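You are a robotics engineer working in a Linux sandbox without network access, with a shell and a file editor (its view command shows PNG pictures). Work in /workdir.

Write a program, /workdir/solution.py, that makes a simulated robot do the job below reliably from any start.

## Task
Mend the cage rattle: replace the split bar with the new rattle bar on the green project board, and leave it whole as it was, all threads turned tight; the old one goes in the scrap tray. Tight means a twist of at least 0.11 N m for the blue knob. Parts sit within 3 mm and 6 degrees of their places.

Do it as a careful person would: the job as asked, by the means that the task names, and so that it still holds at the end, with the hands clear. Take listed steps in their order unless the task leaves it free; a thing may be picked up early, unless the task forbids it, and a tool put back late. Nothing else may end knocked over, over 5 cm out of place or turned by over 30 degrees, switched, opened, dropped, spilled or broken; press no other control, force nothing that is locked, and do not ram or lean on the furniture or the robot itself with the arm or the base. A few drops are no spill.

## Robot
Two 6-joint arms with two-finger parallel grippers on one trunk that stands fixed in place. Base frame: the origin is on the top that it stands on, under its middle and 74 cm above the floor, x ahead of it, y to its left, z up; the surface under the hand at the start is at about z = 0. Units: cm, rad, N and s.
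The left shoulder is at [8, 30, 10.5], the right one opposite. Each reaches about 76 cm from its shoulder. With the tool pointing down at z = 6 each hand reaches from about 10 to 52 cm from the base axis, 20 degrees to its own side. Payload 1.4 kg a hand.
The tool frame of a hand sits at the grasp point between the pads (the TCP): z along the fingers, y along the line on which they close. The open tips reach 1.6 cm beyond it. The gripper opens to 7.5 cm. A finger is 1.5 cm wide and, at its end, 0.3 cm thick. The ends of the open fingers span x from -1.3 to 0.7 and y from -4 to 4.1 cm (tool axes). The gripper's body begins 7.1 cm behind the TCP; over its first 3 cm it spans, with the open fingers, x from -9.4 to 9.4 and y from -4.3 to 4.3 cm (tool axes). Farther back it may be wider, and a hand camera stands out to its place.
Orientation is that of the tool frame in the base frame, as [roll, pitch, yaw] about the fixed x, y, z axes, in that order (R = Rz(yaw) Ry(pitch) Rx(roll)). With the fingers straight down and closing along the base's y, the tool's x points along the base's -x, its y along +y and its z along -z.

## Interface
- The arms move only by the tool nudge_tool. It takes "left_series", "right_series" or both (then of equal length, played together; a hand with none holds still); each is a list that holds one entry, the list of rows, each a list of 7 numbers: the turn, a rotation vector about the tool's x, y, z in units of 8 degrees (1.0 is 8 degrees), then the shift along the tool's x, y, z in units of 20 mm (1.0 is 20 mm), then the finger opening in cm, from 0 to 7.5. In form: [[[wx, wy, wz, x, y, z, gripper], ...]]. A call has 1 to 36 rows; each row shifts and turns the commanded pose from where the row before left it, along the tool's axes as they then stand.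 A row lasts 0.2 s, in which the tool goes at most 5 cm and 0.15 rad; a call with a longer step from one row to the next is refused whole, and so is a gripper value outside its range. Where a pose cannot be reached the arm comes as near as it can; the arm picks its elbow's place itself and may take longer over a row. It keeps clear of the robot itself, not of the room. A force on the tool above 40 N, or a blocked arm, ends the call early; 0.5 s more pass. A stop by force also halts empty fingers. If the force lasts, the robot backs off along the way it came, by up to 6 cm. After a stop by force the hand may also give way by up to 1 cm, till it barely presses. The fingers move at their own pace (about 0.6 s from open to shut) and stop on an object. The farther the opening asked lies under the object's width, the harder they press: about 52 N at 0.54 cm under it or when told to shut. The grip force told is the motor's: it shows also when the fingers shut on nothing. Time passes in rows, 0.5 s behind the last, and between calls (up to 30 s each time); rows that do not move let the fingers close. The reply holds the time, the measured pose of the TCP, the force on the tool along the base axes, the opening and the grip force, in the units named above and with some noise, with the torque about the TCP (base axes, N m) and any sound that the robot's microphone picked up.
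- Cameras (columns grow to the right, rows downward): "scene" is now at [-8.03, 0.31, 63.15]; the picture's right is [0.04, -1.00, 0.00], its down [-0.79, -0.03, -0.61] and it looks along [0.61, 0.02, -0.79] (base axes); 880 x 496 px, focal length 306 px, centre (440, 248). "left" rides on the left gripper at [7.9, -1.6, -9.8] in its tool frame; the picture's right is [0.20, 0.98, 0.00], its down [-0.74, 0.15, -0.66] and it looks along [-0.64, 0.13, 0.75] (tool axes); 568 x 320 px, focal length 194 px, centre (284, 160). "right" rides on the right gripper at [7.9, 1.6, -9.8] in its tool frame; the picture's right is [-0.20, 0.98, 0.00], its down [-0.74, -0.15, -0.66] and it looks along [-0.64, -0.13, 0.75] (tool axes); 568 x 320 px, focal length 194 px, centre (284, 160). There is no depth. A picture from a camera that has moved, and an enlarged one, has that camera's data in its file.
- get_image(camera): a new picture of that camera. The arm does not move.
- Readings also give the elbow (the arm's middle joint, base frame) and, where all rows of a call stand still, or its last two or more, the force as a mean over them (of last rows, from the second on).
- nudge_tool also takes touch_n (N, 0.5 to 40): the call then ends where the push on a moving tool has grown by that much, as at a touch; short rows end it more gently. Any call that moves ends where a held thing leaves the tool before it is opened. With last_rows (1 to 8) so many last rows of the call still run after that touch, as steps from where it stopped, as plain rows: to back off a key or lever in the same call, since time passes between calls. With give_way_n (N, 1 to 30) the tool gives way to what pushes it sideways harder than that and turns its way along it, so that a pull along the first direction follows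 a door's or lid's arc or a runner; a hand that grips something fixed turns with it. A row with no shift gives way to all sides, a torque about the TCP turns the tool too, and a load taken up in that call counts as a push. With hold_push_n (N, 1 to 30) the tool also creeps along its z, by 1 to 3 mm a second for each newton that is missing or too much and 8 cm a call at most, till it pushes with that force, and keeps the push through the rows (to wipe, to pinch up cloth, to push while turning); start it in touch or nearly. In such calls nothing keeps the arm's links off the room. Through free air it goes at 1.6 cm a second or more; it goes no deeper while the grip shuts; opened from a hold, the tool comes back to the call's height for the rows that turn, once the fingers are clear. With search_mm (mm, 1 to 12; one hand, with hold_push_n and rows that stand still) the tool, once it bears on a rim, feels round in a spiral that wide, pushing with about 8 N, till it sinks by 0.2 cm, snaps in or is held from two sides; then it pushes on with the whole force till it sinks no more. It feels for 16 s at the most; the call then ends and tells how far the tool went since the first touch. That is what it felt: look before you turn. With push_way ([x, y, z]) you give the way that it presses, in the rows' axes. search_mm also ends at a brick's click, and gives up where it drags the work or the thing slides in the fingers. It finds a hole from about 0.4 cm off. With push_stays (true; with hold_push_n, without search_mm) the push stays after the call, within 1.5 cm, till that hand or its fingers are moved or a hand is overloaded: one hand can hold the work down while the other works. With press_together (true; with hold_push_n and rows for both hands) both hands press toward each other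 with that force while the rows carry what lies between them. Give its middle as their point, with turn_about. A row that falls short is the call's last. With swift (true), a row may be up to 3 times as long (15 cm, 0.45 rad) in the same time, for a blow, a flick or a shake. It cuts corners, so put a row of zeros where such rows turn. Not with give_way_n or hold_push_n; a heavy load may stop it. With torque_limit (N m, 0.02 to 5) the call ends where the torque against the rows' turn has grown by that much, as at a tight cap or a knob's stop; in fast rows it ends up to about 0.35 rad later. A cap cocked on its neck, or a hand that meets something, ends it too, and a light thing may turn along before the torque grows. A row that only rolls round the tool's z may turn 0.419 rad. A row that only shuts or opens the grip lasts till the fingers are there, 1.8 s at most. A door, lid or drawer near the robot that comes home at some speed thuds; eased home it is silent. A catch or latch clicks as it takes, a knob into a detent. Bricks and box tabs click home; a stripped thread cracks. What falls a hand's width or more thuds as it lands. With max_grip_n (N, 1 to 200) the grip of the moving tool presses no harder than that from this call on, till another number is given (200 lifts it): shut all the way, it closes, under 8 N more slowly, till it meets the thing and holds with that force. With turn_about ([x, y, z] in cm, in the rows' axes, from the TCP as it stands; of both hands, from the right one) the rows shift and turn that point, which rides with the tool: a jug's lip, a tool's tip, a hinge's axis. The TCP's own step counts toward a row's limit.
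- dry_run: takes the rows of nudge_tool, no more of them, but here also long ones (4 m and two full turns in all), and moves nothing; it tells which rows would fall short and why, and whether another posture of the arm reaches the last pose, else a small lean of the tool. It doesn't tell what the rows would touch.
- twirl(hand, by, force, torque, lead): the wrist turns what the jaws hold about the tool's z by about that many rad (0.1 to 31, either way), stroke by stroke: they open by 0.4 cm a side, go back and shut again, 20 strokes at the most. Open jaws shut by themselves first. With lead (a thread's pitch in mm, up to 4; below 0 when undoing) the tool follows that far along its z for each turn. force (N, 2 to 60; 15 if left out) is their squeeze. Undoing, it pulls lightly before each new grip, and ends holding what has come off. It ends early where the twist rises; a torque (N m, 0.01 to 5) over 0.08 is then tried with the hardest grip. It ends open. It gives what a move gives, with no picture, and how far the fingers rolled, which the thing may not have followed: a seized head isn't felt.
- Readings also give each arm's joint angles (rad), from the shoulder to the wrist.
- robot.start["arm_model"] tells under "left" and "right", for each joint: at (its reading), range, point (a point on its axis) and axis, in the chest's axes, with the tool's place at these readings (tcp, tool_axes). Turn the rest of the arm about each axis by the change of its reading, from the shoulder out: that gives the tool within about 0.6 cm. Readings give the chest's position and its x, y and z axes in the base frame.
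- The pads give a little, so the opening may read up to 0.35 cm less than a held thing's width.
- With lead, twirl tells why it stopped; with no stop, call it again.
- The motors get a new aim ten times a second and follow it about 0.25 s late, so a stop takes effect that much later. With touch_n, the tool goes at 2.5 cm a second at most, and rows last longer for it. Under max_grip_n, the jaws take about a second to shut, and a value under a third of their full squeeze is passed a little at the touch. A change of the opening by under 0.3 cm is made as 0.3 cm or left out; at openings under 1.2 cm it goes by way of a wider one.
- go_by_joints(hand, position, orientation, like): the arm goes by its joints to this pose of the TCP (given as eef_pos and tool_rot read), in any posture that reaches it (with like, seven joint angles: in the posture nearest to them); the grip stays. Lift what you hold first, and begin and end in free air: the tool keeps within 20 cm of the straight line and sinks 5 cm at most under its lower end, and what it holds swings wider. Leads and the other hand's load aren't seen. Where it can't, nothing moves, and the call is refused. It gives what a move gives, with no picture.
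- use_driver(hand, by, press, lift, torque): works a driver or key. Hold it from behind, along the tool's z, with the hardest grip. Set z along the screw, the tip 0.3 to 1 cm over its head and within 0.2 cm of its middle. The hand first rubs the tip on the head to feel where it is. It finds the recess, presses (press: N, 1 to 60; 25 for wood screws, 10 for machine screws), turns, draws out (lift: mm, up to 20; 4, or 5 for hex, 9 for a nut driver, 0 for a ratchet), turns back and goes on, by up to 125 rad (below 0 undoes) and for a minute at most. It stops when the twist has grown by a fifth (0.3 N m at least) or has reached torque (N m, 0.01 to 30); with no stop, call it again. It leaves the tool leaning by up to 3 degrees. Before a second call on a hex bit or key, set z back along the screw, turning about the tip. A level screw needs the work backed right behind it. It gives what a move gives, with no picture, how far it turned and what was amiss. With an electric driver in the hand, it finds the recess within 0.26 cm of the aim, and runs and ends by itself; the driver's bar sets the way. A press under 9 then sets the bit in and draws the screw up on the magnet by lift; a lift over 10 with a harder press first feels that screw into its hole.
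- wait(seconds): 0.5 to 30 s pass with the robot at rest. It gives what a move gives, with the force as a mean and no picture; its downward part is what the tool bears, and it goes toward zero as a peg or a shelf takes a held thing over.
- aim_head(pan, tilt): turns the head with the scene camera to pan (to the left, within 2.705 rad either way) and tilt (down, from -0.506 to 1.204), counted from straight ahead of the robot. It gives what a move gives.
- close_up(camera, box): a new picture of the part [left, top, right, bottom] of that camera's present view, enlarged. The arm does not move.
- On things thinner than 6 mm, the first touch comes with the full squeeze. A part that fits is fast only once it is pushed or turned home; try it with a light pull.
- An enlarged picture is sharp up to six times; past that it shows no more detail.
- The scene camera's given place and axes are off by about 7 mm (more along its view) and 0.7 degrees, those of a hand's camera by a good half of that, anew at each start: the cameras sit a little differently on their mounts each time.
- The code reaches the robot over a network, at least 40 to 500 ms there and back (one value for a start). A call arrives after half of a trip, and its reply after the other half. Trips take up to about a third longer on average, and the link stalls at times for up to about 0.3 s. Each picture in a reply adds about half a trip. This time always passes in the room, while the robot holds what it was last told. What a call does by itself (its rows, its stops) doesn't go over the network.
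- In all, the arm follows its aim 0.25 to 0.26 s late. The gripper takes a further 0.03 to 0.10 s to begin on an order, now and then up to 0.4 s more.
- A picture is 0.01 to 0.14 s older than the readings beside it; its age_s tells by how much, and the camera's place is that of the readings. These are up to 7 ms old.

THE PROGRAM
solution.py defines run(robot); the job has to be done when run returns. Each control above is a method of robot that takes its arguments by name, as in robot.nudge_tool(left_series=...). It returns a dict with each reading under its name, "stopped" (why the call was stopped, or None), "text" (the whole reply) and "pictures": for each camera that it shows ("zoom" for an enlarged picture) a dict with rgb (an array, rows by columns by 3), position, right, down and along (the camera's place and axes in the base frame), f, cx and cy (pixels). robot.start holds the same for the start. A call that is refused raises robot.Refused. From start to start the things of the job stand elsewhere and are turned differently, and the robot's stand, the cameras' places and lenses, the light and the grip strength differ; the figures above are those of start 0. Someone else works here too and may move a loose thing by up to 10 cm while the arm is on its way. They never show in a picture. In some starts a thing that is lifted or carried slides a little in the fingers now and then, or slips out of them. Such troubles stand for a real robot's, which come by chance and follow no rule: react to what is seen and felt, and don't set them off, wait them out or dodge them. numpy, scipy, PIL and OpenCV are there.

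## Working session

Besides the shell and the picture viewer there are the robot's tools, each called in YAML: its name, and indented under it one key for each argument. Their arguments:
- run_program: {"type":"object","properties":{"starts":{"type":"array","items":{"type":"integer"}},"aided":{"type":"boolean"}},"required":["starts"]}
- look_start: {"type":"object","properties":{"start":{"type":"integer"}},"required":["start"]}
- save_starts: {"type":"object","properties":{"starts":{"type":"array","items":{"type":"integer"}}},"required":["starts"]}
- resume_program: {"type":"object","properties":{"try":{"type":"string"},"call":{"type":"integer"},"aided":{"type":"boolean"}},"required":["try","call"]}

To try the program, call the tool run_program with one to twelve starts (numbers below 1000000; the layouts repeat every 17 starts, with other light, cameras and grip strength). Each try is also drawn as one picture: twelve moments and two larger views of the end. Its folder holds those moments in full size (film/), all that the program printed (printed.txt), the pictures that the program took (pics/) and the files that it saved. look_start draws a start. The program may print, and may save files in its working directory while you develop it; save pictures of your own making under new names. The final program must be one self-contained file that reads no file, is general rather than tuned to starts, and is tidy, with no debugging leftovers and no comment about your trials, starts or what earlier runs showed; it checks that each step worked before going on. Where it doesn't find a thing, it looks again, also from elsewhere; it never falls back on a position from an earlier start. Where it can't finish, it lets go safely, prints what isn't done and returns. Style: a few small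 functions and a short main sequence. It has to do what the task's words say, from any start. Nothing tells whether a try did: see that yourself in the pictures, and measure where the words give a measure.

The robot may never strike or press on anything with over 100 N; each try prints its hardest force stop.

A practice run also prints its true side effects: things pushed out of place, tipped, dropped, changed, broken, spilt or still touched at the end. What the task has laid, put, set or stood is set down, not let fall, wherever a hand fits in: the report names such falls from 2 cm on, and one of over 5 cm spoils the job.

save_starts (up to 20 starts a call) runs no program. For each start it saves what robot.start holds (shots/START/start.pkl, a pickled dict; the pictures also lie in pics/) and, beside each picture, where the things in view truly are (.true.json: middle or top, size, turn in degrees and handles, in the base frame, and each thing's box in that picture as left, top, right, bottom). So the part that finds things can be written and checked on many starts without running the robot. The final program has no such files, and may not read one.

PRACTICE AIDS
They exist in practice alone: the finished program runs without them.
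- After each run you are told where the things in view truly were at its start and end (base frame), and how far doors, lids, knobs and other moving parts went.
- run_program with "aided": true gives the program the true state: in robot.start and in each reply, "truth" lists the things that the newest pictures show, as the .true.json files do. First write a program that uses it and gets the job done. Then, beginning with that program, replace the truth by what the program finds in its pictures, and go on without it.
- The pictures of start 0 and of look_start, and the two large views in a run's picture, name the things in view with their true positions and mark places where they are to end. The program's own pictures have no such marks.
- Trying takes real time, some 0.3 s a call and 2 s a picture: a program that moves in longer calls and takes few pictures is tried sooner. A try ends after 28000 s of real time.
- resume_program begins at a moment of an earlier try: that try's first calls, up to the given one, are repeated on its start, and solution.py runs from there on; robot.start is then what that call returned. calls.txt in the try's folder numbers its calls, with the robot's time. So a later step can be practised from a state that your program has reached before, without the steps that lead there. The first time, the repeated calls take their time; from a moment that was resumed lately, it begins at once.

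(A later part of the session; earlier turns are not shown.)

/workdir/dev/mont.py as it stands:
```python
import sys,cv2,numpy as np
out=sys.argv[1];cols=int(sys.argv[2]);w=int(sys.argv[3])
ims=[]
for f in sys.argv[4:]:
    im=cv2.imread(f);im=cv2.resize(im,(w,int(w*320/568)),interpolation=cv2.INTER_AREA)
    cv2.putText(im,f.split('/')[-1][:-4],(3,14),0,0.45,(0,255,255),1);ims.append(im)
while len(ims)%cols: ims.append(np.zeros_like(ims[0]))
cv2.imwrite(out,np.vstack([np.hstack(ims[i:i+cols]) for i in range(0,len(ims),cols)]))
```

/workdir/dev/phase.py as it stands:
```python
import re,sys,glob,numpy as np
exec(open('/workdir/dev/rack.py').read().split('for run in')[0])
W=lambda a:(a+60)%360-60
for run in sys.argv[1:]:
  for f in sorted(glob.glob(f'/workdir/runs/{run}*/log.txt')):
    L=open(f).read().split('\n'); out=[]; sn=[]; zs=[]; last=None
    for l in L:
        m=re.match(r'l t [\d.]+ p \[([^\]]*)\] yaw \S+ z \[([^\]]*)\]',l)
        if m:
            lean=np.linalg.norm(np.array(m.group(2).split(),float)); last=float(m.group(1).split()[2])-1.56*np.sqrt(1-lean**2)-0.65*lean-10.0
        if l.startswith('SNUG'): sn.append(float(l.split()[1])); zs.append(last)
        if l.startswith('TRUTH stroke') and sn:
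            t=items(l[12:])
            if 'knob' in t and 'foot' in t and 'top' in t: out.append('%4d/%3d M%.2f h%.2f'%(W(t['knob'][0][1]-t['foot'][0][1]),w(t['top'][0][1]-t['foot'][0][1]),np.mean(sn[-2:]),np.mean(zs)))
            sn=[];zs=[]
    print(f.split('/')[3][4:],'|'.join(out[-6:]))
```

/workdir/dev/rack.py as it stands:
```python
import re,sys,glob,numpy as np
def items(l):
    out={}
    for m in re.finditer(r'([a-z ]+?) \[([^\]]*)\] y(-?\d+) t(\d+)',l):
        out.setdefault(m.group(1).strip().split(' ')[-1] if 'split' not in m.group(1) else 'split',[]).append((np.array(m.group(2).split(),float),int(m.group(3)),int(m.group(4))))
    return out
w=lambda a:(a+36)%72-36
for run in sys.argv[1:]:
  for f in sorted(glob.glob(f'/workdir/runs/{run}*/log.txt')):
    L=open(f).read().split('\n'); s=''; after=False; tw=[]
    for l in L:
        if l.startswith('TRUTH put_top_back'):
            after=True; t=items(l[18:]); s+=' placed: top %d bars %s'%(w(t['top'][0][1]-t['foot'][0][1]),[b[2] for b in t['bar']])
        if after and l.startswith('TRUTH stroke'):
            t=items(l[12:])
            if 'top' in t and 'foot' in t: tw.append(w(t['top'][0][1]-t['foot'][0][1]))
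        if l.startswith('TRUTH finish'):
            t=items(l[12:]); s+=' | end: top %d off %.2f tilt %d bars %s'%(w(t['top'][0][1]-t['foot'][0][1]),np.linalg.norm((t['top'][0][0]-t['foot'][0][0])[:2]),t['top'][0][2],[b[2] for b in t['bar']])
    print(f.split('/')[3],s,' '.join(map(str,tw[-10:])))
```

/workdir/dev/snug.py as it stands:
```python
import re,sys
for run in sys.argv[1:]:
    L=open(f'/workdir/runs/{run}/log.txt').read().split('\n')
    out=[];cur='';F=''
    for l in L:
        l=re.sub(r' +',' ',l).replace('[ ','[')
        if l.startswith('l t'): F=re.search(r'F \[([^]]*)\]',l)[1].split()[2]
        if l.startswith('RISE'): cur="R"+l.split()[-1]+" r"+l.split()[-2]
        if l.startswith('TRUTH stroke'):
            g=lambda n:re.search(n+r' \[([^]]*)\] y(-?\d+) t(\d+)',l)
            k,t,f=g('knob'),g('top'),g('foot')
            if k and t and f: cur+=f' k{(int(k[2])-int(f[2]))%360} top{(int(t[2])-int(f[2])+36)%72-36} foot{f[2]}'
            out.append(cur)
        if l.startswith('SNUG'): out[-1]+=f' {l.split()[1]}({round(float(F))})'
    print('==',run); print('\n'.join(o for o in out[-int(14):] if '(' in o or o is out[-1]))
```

run_program:
  starts: [104,122,106]
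  aided: true

```text
start 104: the program ran to its end; ended at 1221 s after 656 calls; force stops 0; side effects: none; picture: runs/061_start104/film.png
truly, at the start (base frame, cm): red rattle ring middle [38.5, 2.0, 3.0], turned 90.0 degrees; rattle bar middle [36.3, 3.6, 4.8], turned 90.0 degrees; rattle bar middle [36.3, 0.4, 4.8], turned 90.0 degrees; rattle bar middle [38.5, 15.0, 4.4], turned 90.0 degrees; rattle top middle [38.5, 2.0, 8.7], turned 90.0 degrees; blue knob middle [38.5, 2.0, 11.1], turned 90.0 degrees; rattle scrap top [38.5, -12.5, 1.2], turned 90.0 degrees; scrap tray middle [38.5, -12.5, 1.9], turned 90.0 degrees; pink t-shirt middle [23.9, 50.7, 3.2], its own corners (two of the hem, then the upper outer ends) [[34.1, 53.4, 0.2], [25.2, 54.9, 0.1], [16.6, 57.9, 0.3], [27.7, 41.4, 0.1]], the middle of its top edge [14.3, 47.3, 0.9], 23% lying open; rattle foot middle [38.5, 2.0, 5.7], turned 90.0 degrees; green project board middle [38.5, 2.0, 1.2], turned 90.0 degrees
truly, at the end (base frame, cm): red rattle ring middle [40.2, 1.4, 3.0], turned 79.0 degrees; yellow rattle ring middle [40.2, 1.4, 4.5], turned 79.0 degrees; rattle bar middle [38.4, 3.4, 4.8], turned 82.0 degrees; rattle bar middle [37.8, 0.3, 4.8], turned 85.0 degrees; rattle bar middle [40.5, -1.3, 4.8], turned 81.0 degrees; rattle top middle [40.2, 1.3, 8.7], turned 78.0 degrees; blue knob middle [40.2, 1.4, 11.1], turned 50.0 degrees; split bar middle [38.7, -13.0, 1.7], turned 120.0 degrees; rattle scrap top [39.0, -12.7, 1.2], turned 90.0 degrees; pink t-shirt middle [23.9, 50.7, 3.2], its own corners (two of the hem, then the upper outer ends) [[34.1, 53.4, 0.2], [25.2, 54.9, 0.1], [16.6, 57.9, 0.3], [27.7, 41.4, 0.1]], the middle of its top edge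 [14.3, 47.3, 0.9], 23% lying open; scrap tray middle [39.0, -12.7, 1.9], turned 90.0 degrees; green project board middle [39.0, 1.8, 1.2], turned 90.0 degrees; rattle foot middle [40.2, 1.4, 5.7], turned 78.0 degrees; coloured pencil middle [-8.1, -51.1, 9.0], turned 20.0 degrees
The knob has taken a twist of 0.26 N m.
The rattle is mended, its knob is tight and the split bar lies in the scrap tray.

start 122: the program ran to its end; ended at 1025 s after 633 calls; force stops 0; side effects: none; picture: runs/061_start122/film.png
truly, at the start (base frame, cm): rattle bar middle [26.3, 3.6, 4.8], turned 90.0 degrees; rattle bar middle [26.3, 0.4, 4.8], turned 90.0 degrees; rattle bar middle [28.5, 15.0, 4.4], turned 90.0 degrees; rattle top middle [28.5, 2.0, 8.7], turned 90.0 degrees; blue knob middle [28.5, 2.0, 11.1], turned 90.0 degrees; rattle scrap top [28.5, -12.5, 1.2], turned 90.0 degrees; scrap tray middle [28.5, -12.5, 1.9], turned 90.0 degrees; rattle foot middle [28.5, 2.0, 5.7], turned 90.0 degrees; green project board middle [28.5, 2.0, 1.2], turned 90.0 degrees; pink t-shirt middle [13.9, 50.7, 3.2], its own corners (two of the hem, then the upper outer ends) [[24.1, 53.4, 0.2], [15.2, 54.9, 0.1], [6.6, 57.9, 0.3], [17.7, 41.4, 0.1]], the middle of its top edge [4.3, 47.3, 0.9], 23% lying open
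truly, at the end (base frame, cm): red rattle ring middle [29.7, 1.5, 3.0], turned 73.0 degrees; rattle bar middle [28.1, 3.6, 4.8], turned 72.0 degrees; rattle bar middle [27.2, 0.6, 4.8], turned 75.0 degrees; rattle bar middle [29.8, -1.2, 4.8], turned 72.0 degrees; rattle top middle [29.7, 1.4, 8.7], turned 73.0 degrees; blue knob middle [29.7, 1.5, 11.1], turned 48.0 degrees; split bar middle [28.3, -12.8, 1.7], turned 129.0 degrees; rattle scrap top [28.5, -12.6, 1.2], turned 90.0 degrees; scrap tray middle [28.5, -12.6, 1.9], turned 90.0 degrees; pink t-shirt middle [13.9, 50.7, 3.2], its own corners (two of the hem, then the upper outer ends) [[24.1, 53.4, 0.2], [15.2, 54.9, 0.1], [6.6, 57.9, 0.3], [17.7, 41.4, 0.1]], the middle of its top edge [4.3, 47.3, 0.9], 23% lying open; rattle foot middle [29.7, 1.5, 5.7], turned 73.0 degrees; green project board middle [28.6, 1.9, 1.2], turned 90.0 degrees
The knob has taken a twist of 0.21 N m.
The rattle is mended, its knob is tight and the split bar lies in the scrap tray.

start 106: the program ran to its end; ended at 1256 s after 744 calls; force stops 0; side effects: none; picture: runs/061_start106/film.png
truly, at the start (base frame, cm): rattle bar middle [31.3, -1.4, 4.8], turned 90.0 degrees; rattle bar middle [31.3, -4.6, 4.8], turned 90.0 degrees; rattle bar middle [33.5, 10.0, 4.4], turned 90.0 degrees; rattle top middle [33.5, -3.0, 8.7], turned 90.0 degrees; blue knob middle [33.5, -3.0, 11.1], turned 90.0 degrees; rattle scrap top [33.5, -17.5, 1.2], turned 90.0 degrees; scrap tray middle [33.5, -17.5, 1.9], turned 90.0 degrees; pink t-shirt middle [18.9, 45.7, 3.2], its own corners (two of the hem, then the upper outer ends) [[29.1, 48.4, 0.2], [20.2, 49.9, 0.1], [11.6, 52.9, 0.3], [22.7, 36.4,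 0.1]], the middle of its top edge [9.3, 42.3, 0.9], 23% lying open; rattle foot middle [33.5, -3.0, 5.7], turned 90.0 degrees; green project board middle [33.5, -3.0, 1.2], turned 90.0 degrees
truly, at the end (base frame, cm): red rattle ring middle [34.4, -3.7, 3.0], turned 83.0 degrees; rattle bar middle [35.6, -1.2, 4.8], turned 81.0 degrees; rattle bar middle [32.5, -1.9, 4.8], turned 81.0 degrees; rattle bar middle [32.0, -5.0, 4.8], turned 89.0 degrees; rattle bar middle [34.9, -6.3, 4.8], turned 82.0 degrees; rattle top middle [34.4, -3.7, 8.7], turned 83.0 degrees; blue knob middle [34.4, -3.7, 11.1], turned 109.0 degrees; split bar middle [33.5, -17.7, 1.7], turned 116.0 degrees; rattle scrap top [33.9, -17.5, 1.2], turned 90.0 degrees; scrap tray middle [33.9, -17.5, 1.9], turned 90.0 degrees; pink t-shirt middle [18.9, 45.7, 3.2], its own corners (two of the hem, then the upper outer ends) [[29.1, 48.4, 0.2], [20.2, 49.9, 0.1], [11.6, 52.9, 0.3], [22.7, 36.4, 0.1]], the middle of its top edge [9.3, 42.3, 0.9], 23% lying open; rattle foot middle [34.4, -3.7, 5.7], turned 83.0 degrees; green project board middle [33.9, -3.0, 1.2], turned 90.0 degrees
While trying to screw the knob on tight: the right hand has no hold on the foot.
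While trying to screw the knob on tight: the left arm was stopped on its way (stopped in row 4 (left hand): the held thing left the tool; the commanded pose is now the measured one).
The knob has taken a twist of 0.22 N m.
The rattle is mended, its knob is tight and the split bar lies in the scrap tray.
```

```bash
cd /workdir; ls runs/060_start104/pics | grep png | awk -F_ '$1>=355 && $1<=440' | tr '\n' ' '; echo; python3 dev/snug.py 061_start104 061_start122 061_start106 | cut -c1-130; python3 dev/phase.py 061
```

```text
355_left.png 356_zoom.png 358_right.png 359_zoom.png 363_left.png 366_left.png 368_left.png 375_left.png 376_right.png 380_left.png 381_right.png 388_left.png 389_right.png 394_left.png 395_right.png 404_left.png 405_right.png 411_right.png 414_zoom.png 416_right.png 418_zoom.png 420_right.png 422_zoom.png 424_right.png 426_zoom.png 427_zoom.png 428_zoom.png 430_zoom.png 431_zoom.png 432_zoom.png 433_zoom.png 434_zoom.png 435_zoom.png 436_zoom.png 437_zoom.png 439_left.png 440_zoom.png 
== 061_start104
R0.044 r2.46 k212 top0 foot90 0.07(6) 0.09(1) 0.06(7) 0.03(7) 0.11(2) 0.07(7) 0.09(7) 0.04(1)
R0.043 r2.46 k176 top-1 foot90 0.09(6) 0.09(2) 0.05(3) 0.09(2) 0.09(4) 0.07(5) 0.04(1) 0.12(7)
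R0.033 r2.46 k133 top0 foot89 0.04(4) 0.09(4) 0.08(2) 0.08(4) 0.04(4) 0.06(1) 0.07(2) 0.07(6)
R0.034 r2.45 k87 top0 foot89 0.05(6) 0.09(5) 0.07(4) 0.1(5) 0.11(7) 0.1(5) 0.09(6) 0.12(8)
R0.022 r2.43 k43 top-1 foot89 0.1(4) 0.1(3) 0.11(0) 0.14(2) 0.14(4) 0.22(2) 0.19(5) 0.22(6)
R0.006 r2.43 k0 top-1 foot88 0.22(5) 0.27(3) 0.24(4) 0.24(0) 0.2(0) 0.32(4) 0.38(5)
R0.001 r2.38 k332 top-1 foot78
== 061_start122
R0.029 r2.62 k183 top1 foot90 0.05(5) 0.05(5) 0.06(6) 0.06(8) 0.08(5) 0.09(6) 0.09(8) 0.09(7)
R0.011 r2.63 k137 top0 foot90 0.06(7) 0.09(7) 0.06(6) 0.1(7) 0.03(1) 0.04(3) 0.04(6) 0.06(5)
R0.016 r2.63 k90 top1 foot89 0.06(7) 0.07(4) 0.08(8) 0.05(9) 0.08(9) 0.05(8) 0.07(6) 0.11(6)
R0.008 r2.63 k44 top0 foot89 0.09(7) 0.15(6) 0.13(4) 0.14(6) 0.15(2) 0.23(5) 0.25(6) 0.26(7)
R-0.003 r2.63 k355 top-1 foot86 0.21(4) 0.24(1) 0.23(6) 0.24(5) 0.29(5) 0.28(0)
R-0.014 r2.6 k335 top0 foot73
== 061_start106
R0.043 r2.75 k238 top-1 foot90 0.05(9) 0.03(9) 0.06(10) 0.06(10) 0.08(8) 0.06(9) 0.05(9) 0.08(7)
R0.031 r2.76 k188 top-1 foot90 0.07(0) 0.05(2) 0.1(3) 0.08(2) 0.09(5) 0.09(5) 0.07(1) 0.09(3)
R0.027 r2.77 k141 top0 foot89 0.05(2) 0.1(2) 0.06(3) 0.09(2) 0.08(3) 0.06(2) 0.05(3) 0.06(5)
R0.017 r2.75 k94 top-1 foot89 0.07(7) 0.08(3) 0.11(3) 0.16(6) 0.18(9) 0.17(8) 0.2(9) 0.24(1)
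R0.01 r2.75 k52 top-1 foot87 0.19(3) 0.25(-5) 0.21(-4) 0.23(-3) 0.23(-4) 0.19(4) -0.01(1)
R0.009 r2.58 k32 top-1 foot83 0.1(10) 0.2(7) 0.38(8)
R0.015 r2.56 k26 top-1 foot83
start104  176/ -1 M0.07 h0.47| 133/  0 M0.08 h0.59|  87/  0 M0.07 h0.46|  43/ -1 M0.10 h0.51|   0/ -1 M0.21 h0.50| -28/ -1 M0.35 h0.56
start106  188/ -1 M0.07 h0.52| 141/  0 M0.08 h0.60|  94/ -1 M0.06 h0.66|  52/ -1 M0.22 h0.70|  32/ -1 M0.09 h0.95|  26/ -1 M0.29 h0.69
start122  137/  0 M0.09 h0.57|  90/  1 M0.05 h0.41|  44/  0 M0.09 h0.59|  -5/ -1 M0.26 h0.45| -25/  0 M0.29 h0.46
```

```bash
cd /workdir; P=runs/060_start104/pics; python3 dev/mont.py /tmp/m.png 3 426 $P/363_left.png $P/376_right.png $P/389_right.png $P/395_right.png $P/405_right.png $P/411_right.png $P/414_zoom.png $P/416_right.png $P/418_zoom.png $P/420_right.png $P/424_right.png $P/427_zoom.png; sed -n '350,416p' runs/060_start104/calls.txt | awk '{printf "%s:%s:%s ",$1,$2,substr($4,1,1)}'
```

```text
350:706.2:n 351:707.6:n 352:709.2:n 353:710.7:n 354:712.1:n 355:713.7:n 356:714.0:g 357:714.7:g 358:716.5:n 359:718.6:n 360:722.7:n 361:725.8:n 362:731.6:n 363:732.0:g 364:737.0:n 365:737.4:c 366:742.3:n 367:742.7:g 368:747.7:n 369:748.3:c 370:753.2:n 371:753.6:g 372:758.6:n 373:759.0:c 374:763.8:n 375:764.1:g 376:769.2:n 377:769.6:c 378:770.2:c 379:771.0:c 380:771.7:c 381:772.3:c 382:774.7:c 383:775.4:c 384:776.0:c 385:776.5:c 386:781.4:c 387:782.0:c 388:787.8:n 389:788.3:g 390:789.0:c 391:795.0:n 392:795.4:g 393:796.5:c 394:802.1:n 395:807.5:n 396:810.2:c 397:811.1:c 398:811.7:c 399:817.5:n 400:817.9:g 401:818.5:c 402:824.1:n 403:828.7:n 404:833.3:n 405:833.6:g 406:835.7:n 407:836.1:g 408:838.3:n 409:839.8:n 410:841.2:n 411:842.7:n 412:844.2:n 413:846.0:n 414:848.1:n 415:850.4:n 416:852.1:n 
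```

View /tmp/m.png

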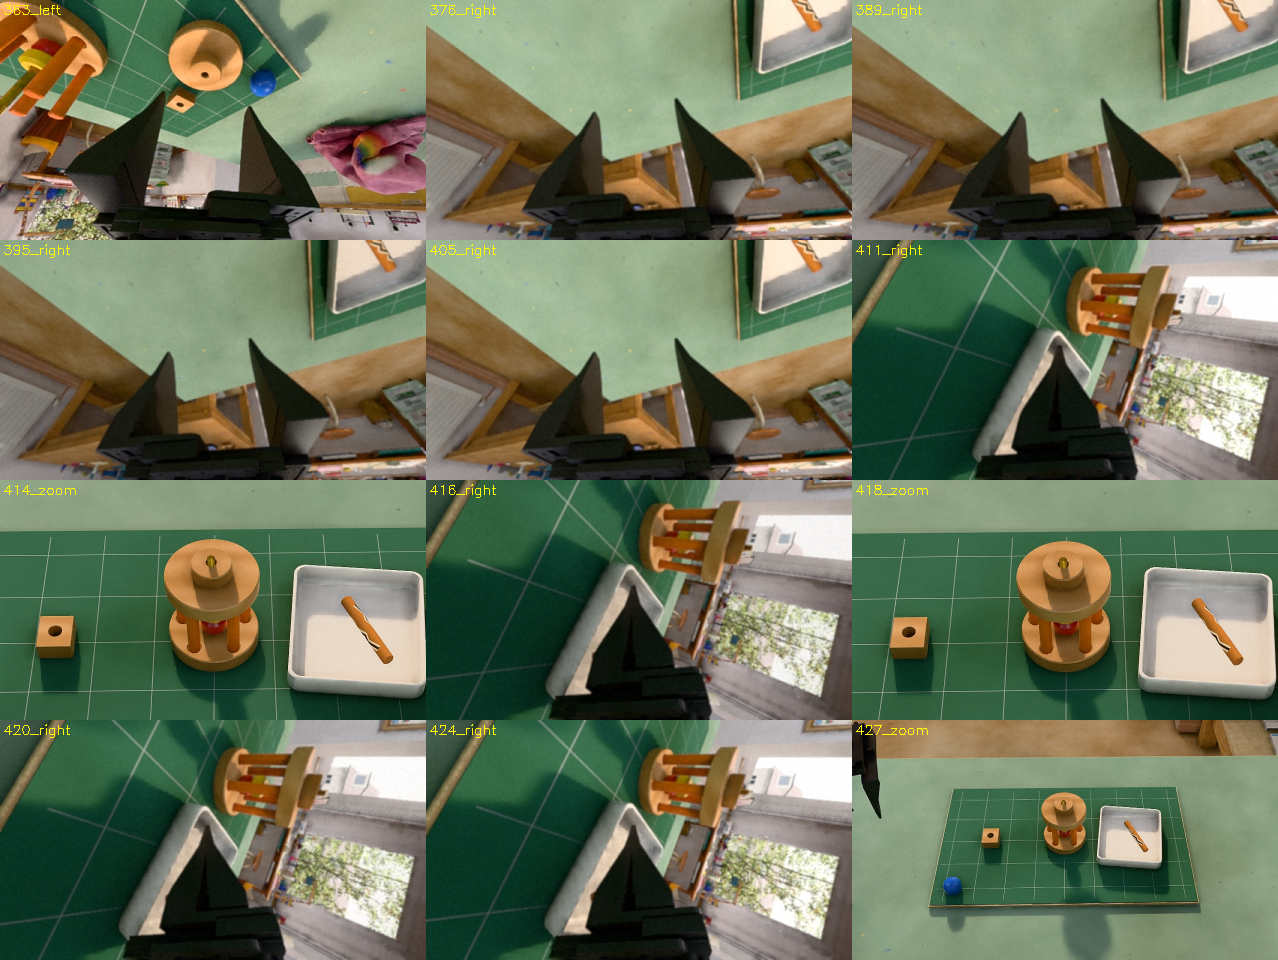

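```bash
cd /workdir; P=runs/060_start104/pics; ls $P | grep png | awk -F_ '$1>=325 && $1<=356' | tr '\n' ' '; python3 dev/mont.py /tmp/m.png 3 426 $(ls $P/*.png | awk -F'[/_]' '$5>=330 && $5<=359' | tail -12)
```

```text
325_zoom.png 332_right.png 334_right.png 344_right.png 346_left.png 348_zoom.png 351_zoom.png 352_zoom.png 353_zoom.png 355_left.png 356_zoom.png 
```

View /tmp/m.png

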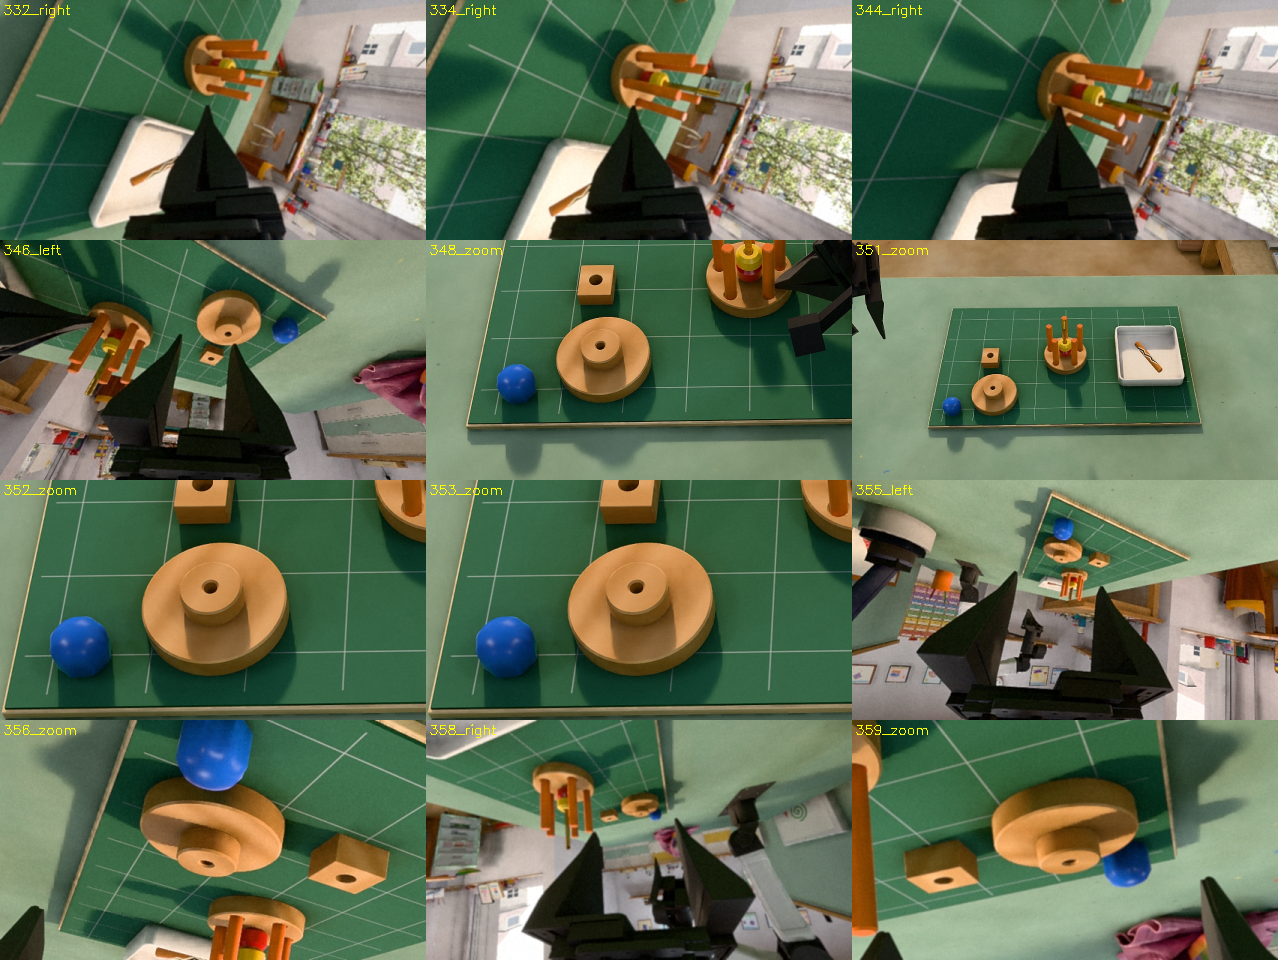

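```bash
cd /workdir/dev; wc -l head.py core.py see.py bench.py job.py dbg.py; cat build.sh; cat head.py core.py
```

```text
    7 head.py
  467 core.py
  196 see.py
  276 bench.py
  709 job.py
   82 dbg.py
 1737 total
#!/bin/bash
# build.sh [checkpoint] [python snippet]
cd /workdir/dev; cat core.py see.py bench.py dbg.py job.py > ../solution.py
if [ -n "$1" ]; then echo "RESUME='$(base64 -w0 ../runs/$1)'" >> ../solution.py; fi
echo "$2" >> ../solution.py
python3 -m py_compile ../solution.py; python3 -m pyflakes ../solution.py 2>/dev/null | head
"""Mends the cage rattle: swaps its split bar for the new one and screws the knob back on tight.

The right hand holds the rattle's foot down and scraps the split bar; the left hand handles the knob, the top
and the new bar. Things are found by fitting their outlines to pictures, and the grid printed on the board tells
where each camera truly is. After a mishap the hands are taken clear, what fell is found and stood up again,
and the step is repeated.
"""
import collections
import contextlib
import copy
import functools
import itertools

import cv2
import numpy as np
from scipy.ndimage import gaussian_filter1d, map_coordinates
from scipy.optimize import least_squares
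from scipy.spatial.transform import Rotation

UP = np.array([0.0, 0.0, 1.0])

# Sizes of the things in cm; heights count from the table.
BOARD_Z = 0.8
BOARD_HALF = np.array([13.0, 22.0])
GRID_STEP, GRID_COUNT = np.array([4.915, 4.957]), np.array([2, 4])
PLAY = np.array([0.001, 0.003, 0.0, 0.002, 0.008, 0.009, 0.009])
STIFFNESS = np.array([300.0, 300.0, 300.0, 300.0, 11.0, 11.0, 11.0])
FINGERTIP = np.array([0.65, 3.985, 1.56])


class Trouble(Exception):
    """A step did not work."""


# ---------------------------------------------------------------- geometry

def turn(vector):
    return Rotation.from_rotvec(vector).as_matrix()


def turn_of(matrix):
    return Rotation.from_matrix(matrix).as_rotvec()


def heading(angle):
    return np.array([np.cos(angle), np.sin(angle), 0.0])


def bearing(vector):
    return float(np.arctan2(vector[1], vector[0]))


def wrap(angle, period=2 * np.pi):
    return (angle + period / 2) % period - period / 2


def unit(vector):
    return vector / np.linalg.norm(vector, axis=-1, keepdims=True)


def at(point, z):
    return np.array([point[0], point[1], z], float)


def flat(vector):
    return float(np.hypot(vector[0], vector[1]))


def pointing_down(yaw, lean=0.0):
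    """Tool axes: closing line level, camera looking along yaw, fingers leaning that way."""
    return turn(yaw * UP) @ turn([0, -lean, 0]) @ np.diag([-1.0, 1.0, -1.0])


def yaw_of(axes):
    """The heading of a tool, as pointing_down takes it."""
    return bearing(axes[:, 1]) - np.pi / 2


class View:
    """A picture and the pose of the camera that took it."""

    def __init__(self, picture):
        self.rgb, self.f, self.tones = picture["rgb"], picture["f"], {}
        self.middle = np.array([picture["cx"], picture["cy"]], float)
        self.eye = np.array(picture["position"], float)
        u, _, v = np.linalg.svd(np.array([picture["right"], picture["down"], picture["along"]]).T)
        self.axes = u @ v

    def posed(self, eye, axes):
        other = copy.copy(self)
        other.eye, other.axes = eye, axes
        return other

    def moved(self, change, pivot):
        rotation = turn(change[3:])
        return self.posed(pivot + rotation @ (self.eye - pivot) + change[:3], rotation @ self.axes)

    def pixels(self, points):
        local = (np.asarray(points, float) - self.eye) @ self.axes
        return self.middle + self.f * local[..., :2] / np.maximum(local[..., 2:], 1e-3)

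    def scale(self, point):
        """Pixels to the cm at that point."""
        return self.f / max((point - self.eye) @ self.axes[:, 2], 5.0)

    def rays(self, pixels):
        xy = (np.asarray(pixels, float) - self.middle) / self.f
        return xy @ self.axes[:, :2].T + self.axes[:, 2]

    def ground(self, pixels, z):
        rays = self.rays(pixels)
        return self.eye + rays * ((z - self.eye[2]) / np.minimum(rays[..., 2:], -1e-3))

    def box(self, point, half_width):
        height, width = self.rgb.shape[:2]
        half = np.array([1.0, height / width]) * min(half_width, width / 2)
        centre = np.clip(self.pixels(point), half, [width, height] - half)
        return [int(round(x)) for x in (*(centre - half), *(centre + half))]


# ---------------------------------------------------------------- the board's grid

def greenness(rgb):
    """How much greener than red each spot is; zero where it is not green at all."""
    red, green, blue = np.moveaxis(cv2.medianBlur(rgb, 7).astype(np.float32) + 2, -1, 0)
    return np.log(green / red) * (green > 1.06 * np.maximum(red, blue)) * (green > 24)


def board_points(view):
    """Points of the table's plane that show the board's deep green rather than the table's pale one."""
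    green = greenness(view.rgb)[::3, ::3]
    points = view.ground(np.moveaxis(np.indices(green.shape)[::-1], 0, -1) * 3.0 + 0.5, BOARD_Z)
    green = np.uint8(400 * np.minimum(green, 0.6)) * (np.linalg.norm(points, axis=-1) < 75)
    level = cv2.threshold(np.r_[green[green > 0], np.uint8(40)], 0, 1, cv2.THRESH_OTSU)[0]
    deep = cv2.morphologyEx(np.uint8(green > level), cv2.MORPH_OPEN, np.ones((2, 2), np.uint8))
    _, labels = cv2.connectedComponents(deep)
    return points[labels == np.argmax(np.bincount(labels.ravel(), minlength=2)[1:]) + 1]


def grid_marks(view):
    """Points on the thin pale lines of the board, with the lines' normals."""
    background = cv2.medianBlur(view.rgb, 9)
    inside = cv2.erode(np.uint8(greenness(background) > 0.25), np.ones((7, 7), np.uint8)) > 0
    grey = cv2.GaussianBlur(view.rgb.mean(2).astype(np.float32), (0, 0), 1.0)
    gx, gy = cv2.Sobel(grey, -1, 1, 0) / 8, cv2.Sobel(grey, -1, 0, 1) / 8
    xx, xy, yy = (cv2.Sobel(grey, -1, i, 2 - i) / 4 for i in (2, 1, 0))
    bend = (xx + yy) / 2 - np.hypot((xx - yy) / 2, xy)
    angle = 0.5 * np.arctan2(2 * xy, xx - yy) + np.pi / 2
    normal = np.dstack([np.cos(angle), np.sin(angle)])
    offset = -(gx * normal[..., 0] + gy * normal[..., 1]) / np.minimum(bend, -1e-3)
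    found = inside & (bend < -1.3) & (np.abs(offset) < 0.55) & (grey > background.mean(2) + 3)
    marks = np.argwhere(found)[:, ::-1] + 0.5 + offset[found, None] * normal[found]
    steep = view.rays(marks)[:, 2] < -0.2
    return marks[steep], normal[found][steep]


class Board:
    """The project board. Its printed grid ties all cameras to one frame."""

    def __init__(self, centre, yaw):
        self.centre, self.axes = at(centre, BOARD_Z), turn(yaw * UP)

    @classmethod
    def seen_in(cls, view):
        """The board as its outline shows it, or None if no whole board is in the picture."""
        points = board_points(view)[:, :2].astype(np.float32)
        if len(points) < 100:
            return None
        centre, size, degrees = cv2.minAreaRect(points)
        if np.abs(np.sort(size) - 2 * BOARD_HALF).max() > 3:
            return None
        return cls(centre, wrap(np.radians(degrees + 90 * (size[0] > size[1])), np.pi))

    def local(self, points):
        return ((points - self.centre) @ self.axes)[..., :2]

    def holds(self, points, margin=0.0):
        return (np.abs(self.local(points)) < BOARD_HALF - margin).all(-1)

    def misses(self, view, marks, normals):
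        """How many pixels each mark lies off the nearest grid line of its direction."""
        here, along, across = (self.local(view.ground(marks + step, BOARD_Z))
                               for step in (0, normals[:, ::-1] * [1, -1], normals))
        row, axis = np.arange(len(marks)), np.argmin(np.abs(along - here), axis=1)
        value = here[row, axis]
        line = np.clip(np.round(value / GRID_STEP[axis]), -GRID_COUNT[axis], GRID_COUNT[axis]) * GRID_STEP[axis]
        miss = (value - line) / np.maximum(np.abs(across - here)[row, axis], 1e-3)
        return np.where(np.abs(here[row, 1 - axis]) > BOARD_HALF[1 - axis] - 0.4, 30.0, miss)

    def register(self, view, pivot, wide=False):
        """The view with its camera moved so that the grid fits, or None."""
        marks, normals = grid_marks(view)
        if len(marks) < 200:
            return None
        scale = np.array([1, 1, 1, 0.05, 0.05, 0.05])
        few = slice(None, None, max(1, len(marks) // 400))
        green = view.pixels(board_points(view))

        def settle(shift):
            change = prior = np.r_[shift, 0, 0, 0.0]
            for width in (8.0, 3.0, 1.0):
                change = least_squares(
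                    lambda x: np.r_[self.misses(view.moved(x, pivot), marks[few], normals[few]), (x - prior) / scale],
                    change, loss="cauchy", f_scale=width, x_scale=scale, max_nfev=10).x
            return change

        def merit(change):
            moved = view.moved(change, pivot)
            spill = np.sum(~self.holds(moved.ground(green, BOARD_Z), -0.7)) / max(len(green), 1)
            return np.mean(np.abs(self.misses(moved, marks, normals)) < 1) - min(3 * spill, 0.3 + spill / 10)

        steps = (-1.7, 0.0, 1.7) if wide else (0.0,)
        change = max((settle([x, y, 0]) for x in steps for y in steps), key=merit)
        cells = [change + np.r_[self.axes[:, :2] @ (GRID_STEP * [x, y]), 0, 0, 0] for x in (-1, 0, 1) for y in (-1, 0, 1)]
        change = max(cells, key=lambda x: merit(x) - 0.01 * np.linalg.norm(x[:3]))
        change = least_squares(lambda x: self.misses(view.moved(x, pivot), marks, normals),
                               change, loss="cauchy", f_scale=0.4, x_scale=scale).x
        LOG('  register', change[:3], np.degrees(change[3:]), len(marks), round(merit(change), 2))
        if merit(change) > 0.55 and np.linalg.norm(change[3:]) < 0.25:
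            return view.moved(change, pivot)
        return None if wide else self.register(view, pivot, wide=True)


# ---------------------------------------------------------------- the arms

def fingertip_pixel(view, guess):
    """The end of the dark finger that comes up from the bottom of the picture near guess."""
    height, width = view.rgb.shape[:2]
    left, top = np.maximum(guess - [80, 90], 0).astype(int)
    right, bottom = np.minimum(guess + [80, 90], [width, height]).astype(int)
    light = cv2.GaussianBlur(view.rgb.max(2).astype(np.float32), (0, 0), 0.7)[top:bottom, left:right]
    dark = light < 0.5 * (np.percentile(light, 3) + np.percentile(light, 70))
    _, labels = cv2.connectedComponents(dark.astype(np.uint8))
    rows, columns = np.nonzero(labels == np.argmax(np.bincount(labels[-1], minlength=2)[1:]) + 1)
    if len(rows) < 200 or not 4 < rows.min() < len(light) - 8:
        return None
    column = columns[rows < rows.min() + 5].mean()
    profile = light[rows.min() - 4:rows.min() + 6, int(round(column))]
    row = rows.min() - 4 + np.sum((profile - profile[-1]) / max(profile[0] - profile[-1], 1.0))
    return np.array([left + column + 0.5, top + row])


class Arm:
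    """One arm. Poses are true ones: the readings, set right by what its camera last saw of the grid."""

    def __init__(self, robot, hand, readings):
        self.robot, self.hand, self.reply = robot, hand, readings
        self.model = robot.start["arm_model"][hand]
        self.chest = np.array(robot.start["chest position"])
        self.base = at(self.chest + self.model["point"][0], 0.0)
        self.opening = 7.5
        self.shift, self.twist, self.mount = np.zeros(3), np.eye(3), np.zeros(3)
        self.aimed, self.located, self.grip, self.other = self.angles, False, None, None

    def reading(self, name):
        return np.array(self.reply[f"{self.hand}_{name}"], float)

    @property
    def read_axes(self):
        return Rotation.from_euler("xyz", self.reading("tool_rot")).as_matrix()

    @property
    def tcp(self):
        return self.reading("eef_pos") + self.shift

    @property
    def axes(self):
        return self.twist @ self.read_axes

    @property
    def width(self):
        return float(self.reading("grip_width"))

    @property
    def push(self):
        """How hard (N) the tool bears down."""
        return float(self.reading("contact_force")[2])

    @property
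    def load(self):
        """The thing in the hand, where it is now."""
        return self.grip.posed(self.tcp + self.axes @ self.grip.place, self.axes @ self.grip.axes)

    def hold(self, thing):
        self.grip = thing.posed((thing.place - self.tcp) @ self.axes, self.axes.T @ thing.axes)

    def facing(self, point):
        return bearing(point - self.base)

    def forward(self, angles):
        """Tool position, axes and Jacobian at these joint angles."""
        rotation, offset, joints = np.eye(3), self.chest.copy(), []
        for angle, zero, point, axis in zip(angles, *(self.model[key] for key in ("at", "point", "axis"))):
            joints.append((rotation @ point + offset, rotation @ axis))
            step = cv2.Rodrigues(np.array(axis) * (angle - zero))[0]
            rotation, offset = rotation @ step, offset + rotation @ (point - step @ point)
        tcp = rotation @ self.model["tcp"] + offset
        points, axes = np.array(joints).transpose(1, 0, 2)
        return tcp, rotation @ np.array(self.model["tool_axes"]).T, np.hstack([np.cross(axes, tcp - points), axes]).T

    def solve(self, tcp, axes, angles=None):
        """Joint angles for a pose, whatever their ranges; None if the arm is too short."""
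        tcp, axes = tcp - self.shift, self.twist.T @ axes
        if angles is None:
            angles, aim = np.array(self.model["at"]), self.facing(tcp)
            angles[0] += aim * self.model["axis"][0][2]
            angles[6] += wrap(yaw_of(axes) - aim) * np.sign(self.model["axis"][6][2])
        for _ in range(30):
            here, facing, jacobian = self.forward(angles)
            error = np.r_[tcp - here, 20 * turn_of(axes @ facing.T)]
            if np.abs(error).max() < 0.003:
                return angles
            step = np.linalg.pinv(jacobian) @ (error / [1, 1, 1, 20, 20, 20])
            angles = angles + step * min(1.0, 0.4 / np.abs(step).max())
        return None

    def slack(self, tcp, axes):
        """How far (rad) the nearest joint stays from its end in this pose; below zero if too far or too near."""
        angles = self.solve(tcp, axes)
        if angles is None or flat(tcp - 15 * axes[:, 2] - self.base) < 10:
            return -1.0
        low, high = np.array(self.model["range"]).T
        return float(np.minimum(angles - low, high - angles)[high > low].min())

    def eased(self, tcp, axes):
        """The pose, leaning outward as far as it takes to spare the wrist."""
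        hinge = np.cross(heading(self.facing(tcp)), UP)
        leaning = (turn(lean * hinge) @ axes for lean in np.arange(0, 0.9, 0.08))
        return tcp, next((other for other in leaning if self.slack(tcp, other) > 0.06), axes)

    def toward(self, tcp, axes, share):
        """The pose that share of the way to this one, the tool turning round by way of straight ahead."""
        yaws = [self.facing(point) + wrap(yaw_of(way) - self.facing(point))
                for point, way in ((self.tcp, self.axes), (tcp, axes))]
        first, last = turn(-yaws[0] * UP) @ self.axes, turn(-yaws[1] * UP) @ axes
        leaning = turn(share * turn_of(last @ first.T)) @ first
        return self.tcp + share * (tcp - self.tcp), turn(np.interp(share, (0, 1), yaws) * UP) @ leaning

    @property
    def angles(self):
        return self.solve(self.tcp, self.axes, self.reading("joint angles"))

    def aim(self, aims, step=2.5, swing=0.13, rest=0, **options):
        """Leads the motors' aim through these joint angles."""
        rows = []
        for first, second in zip([self.aimed] + aims, aims):
            (p, a), (q, b) = self.forward(first)[:2], self.forward(second)[:2]
            way, spin = a.T @ (q - p), turn_of(a.T @ b)
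            count = int(np.ceil(max(1, np.linalg.norm(way) / step, np.linalg.norm(spin) / swing)))
            rows += [[*(spin / count / np.radians(8)), *(turn(-spin * k / count) @ way / count / 2), self.opening]
                     for k in range(count)]
        stopped = self.play(rows + [[0] * 6 + [self.opening]] * rest, **options)
        self.aimed = self.angles if stopped else aims[-1]
        return stopped

    def follow(self, poses, step=2.5, swing=0.12, **options):
        """Moves through poses, aiming each joint ahead by its play; tells why it stopped early, if it did."""
        here, facing, path = self.tcp, self.axes, [self.angles]
        for tcp, axes in poses:
            way, spin = tcp - here, turn_of(facing.T @ axes)
            count = int(np.ceil(max(1, np.linalg.norm(way) / step, np.linalg.norm(spin) / swing)))
            for share in np.arange(1, count + 1) / count:
                path.append(self.solve(here + share * way, facing @ turn(share * spin), path[-1]))
                if path[-1] is None:
                    raise Trouble(f"the {self.hand} arm cannot reach that far")
            here, facing = tcp, axes
        aims, lag, anchor = [], np.clip(self.aimed - path[0], -PLAY, PLAY), path[0]
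        for angles in path[1:]:
            moving = np.abs(angles - anchor) > 0.002
            lag, anchor = np.where(moving, PLAY * np.sign(angles - anchor), lag), np.where(moving, angles, anchor)
            aims += [angles + lag] if aims else [path[0] + lag, angles + lag]
        stopped = self.aim(aims, step + 0.8, swing + 0.025, **options)
        self.aimed = np.clip(self.aimed, self.angles - PLAY, self.angles + PLAY)
        return stopped

    def nudge(self, point, goal, within=0.08, tries=4):
        """Brings a point that rides with the tool to a goal close by, correcting what friction leaves over."""
        local, axes = (point - self.tcp) @ self.axes, self.axes
        for _ in range(tries):
            miss = goal - self.tcp - self.axes @ local
            LOG('      nudge', miss)
            if np.linalg.norm(miss * [1, 1, 0.5]) < within:
                break
            self.go([(goal - 0.15 * miss - axes @ local, axes)], step=0.5)

    def slide(self, goal, stride=0.3, force=7.0):
        """Takes the load straight up or down to goal in short steps; False if something holds it back."""
        axes, sense = self.axes, np.sign(goal[2] - self.load.place[2])
        for _ in range(40):
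            miss = goal - self.load.place
            LOG('      slide', miss)
            if miss[2] * sense < 0.08:
                return True
            way = np.r_[0.7 * miss[:2], np.clip(miss[2], -stride, stride)]
            self.go([(self.load.place + way - axes @ self.grip.place, axes)], step=0.6)
            if -sense * self.push > force:
                break
        return False

    def press(self, force, offset=0.0):
        """Bears with this force (N, base axes) on what the tool touches, offset cm beyond its TCP."""
        for _ in range(6):
            missing = force + self.reading("contact_force")
            if missing @ unit(force) < 2:
                return True
            missing *= min(1.0, 10 / np.linalg.norm(missing))
            torques = self.forward(self.angles)[2].T @ np.r_[missing, np.cross(offset * self.axes[:, 2], missing)] / 100
            if self.aim([self.aimed + torques / STIFFNESS], swing=0.05, rest=3):
                break
        return False

    def play(self, rows, **options):
        """Plays rows and tells why they stopped early, if they did. An arm that lets off is aimed at where it is."""
        for first in range(0, len(rows), 36):
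            series, push = [[[float(x) for x in row] for row in rows[first:first + 36]]], self.other.push
            self.reply.update(self.robot.nudge_tool(**{f"{self.hand}_series": series}, **options))
            TRACE(self, options)
            if self.reply["stopped"] or self.other.push < push - 10:
                self.other.aimed = self.other.angles
            if self.reply["stopped"]:
                self.aimed = self.angles
                return self.reply["stopped"]
            if "out of reach" in self.reply["text"]:
                return "out of reach"
        return None

    def fingers(self, opening, **options):
        self.opening = opening
        self.play([[0] * 6 + [opening]], **options)

    def as_read(self, picture):
        """The view of a hand picture with the camera's place on the gripper and the arm's error put right."""
        view = View(picture)
        eye = self.tcp + self.twist @ (view.eye - self.reading("eef_pos")) + self.axes @ self.mount
        return view.posed(eye, self.twist @ view.axes)

    def picture(self):
        self.reply.update(self.robot.get_image(camera=self.hand))
        return self.as_read(self.reply["pictures"][self.hand])

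    def close_up(self, view, point, half_width):
        box = view.box(point, half_width)
        return self.as_read(self.robot.close_up(camera=self.hand, box=box)["pictures"]["zoom"])

    def find_fingers(self):
        """Measures from the open fingertips where the camera truly sits on the gripper."""
        tips = self.tcp + (FINGERTIP * [[1, -1, 1], [1, 1, 1]]) @ self.axes.T
        view = self.close_up(self.picture(), tips.mean(0), 100)
        seen = [fingertip_pixel(view, guess) for guess in view.pixels(tips)]
        if any(pixel is None for pixel in seen):
            return False
        fit = least_squares(lambda x: (view.pixels(tips - self.axes @ x) - seen).ravel(), np.zeros(3))
        LOG('mount', self.hand, fit.x, fit.fun)
        if np.abs(fit.fun).max() > 4 or np.linalg.norm(fit.x) > 3:
            return False
        self.mount = self.mount + fit.x
        return True

    def locate(self, board):
        """Takes a picture and learns from the grid in it where the hand truly is."""
        view = self.picture()
        true = board.register(view, self.tcp, wide=not self.located)
        if true is None:
            return None
        correction = true.axes @ view.axes.T
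        self.shift = self.shift + true.eye + correction @ (self.tcp - view.eye) - self.tcp
        self.twist, self.located = turn(turn_of(correction @ self.twist)), True
        return true

    def go(self, poses, **options):
        """Moves through poses in free air."""
        stopped = self.follow(poses, **{"rest": 1, **options})
        if stopped:
            raise Trouble(f"the {self.hand} arm was stopped on its way ({stopped})")
```

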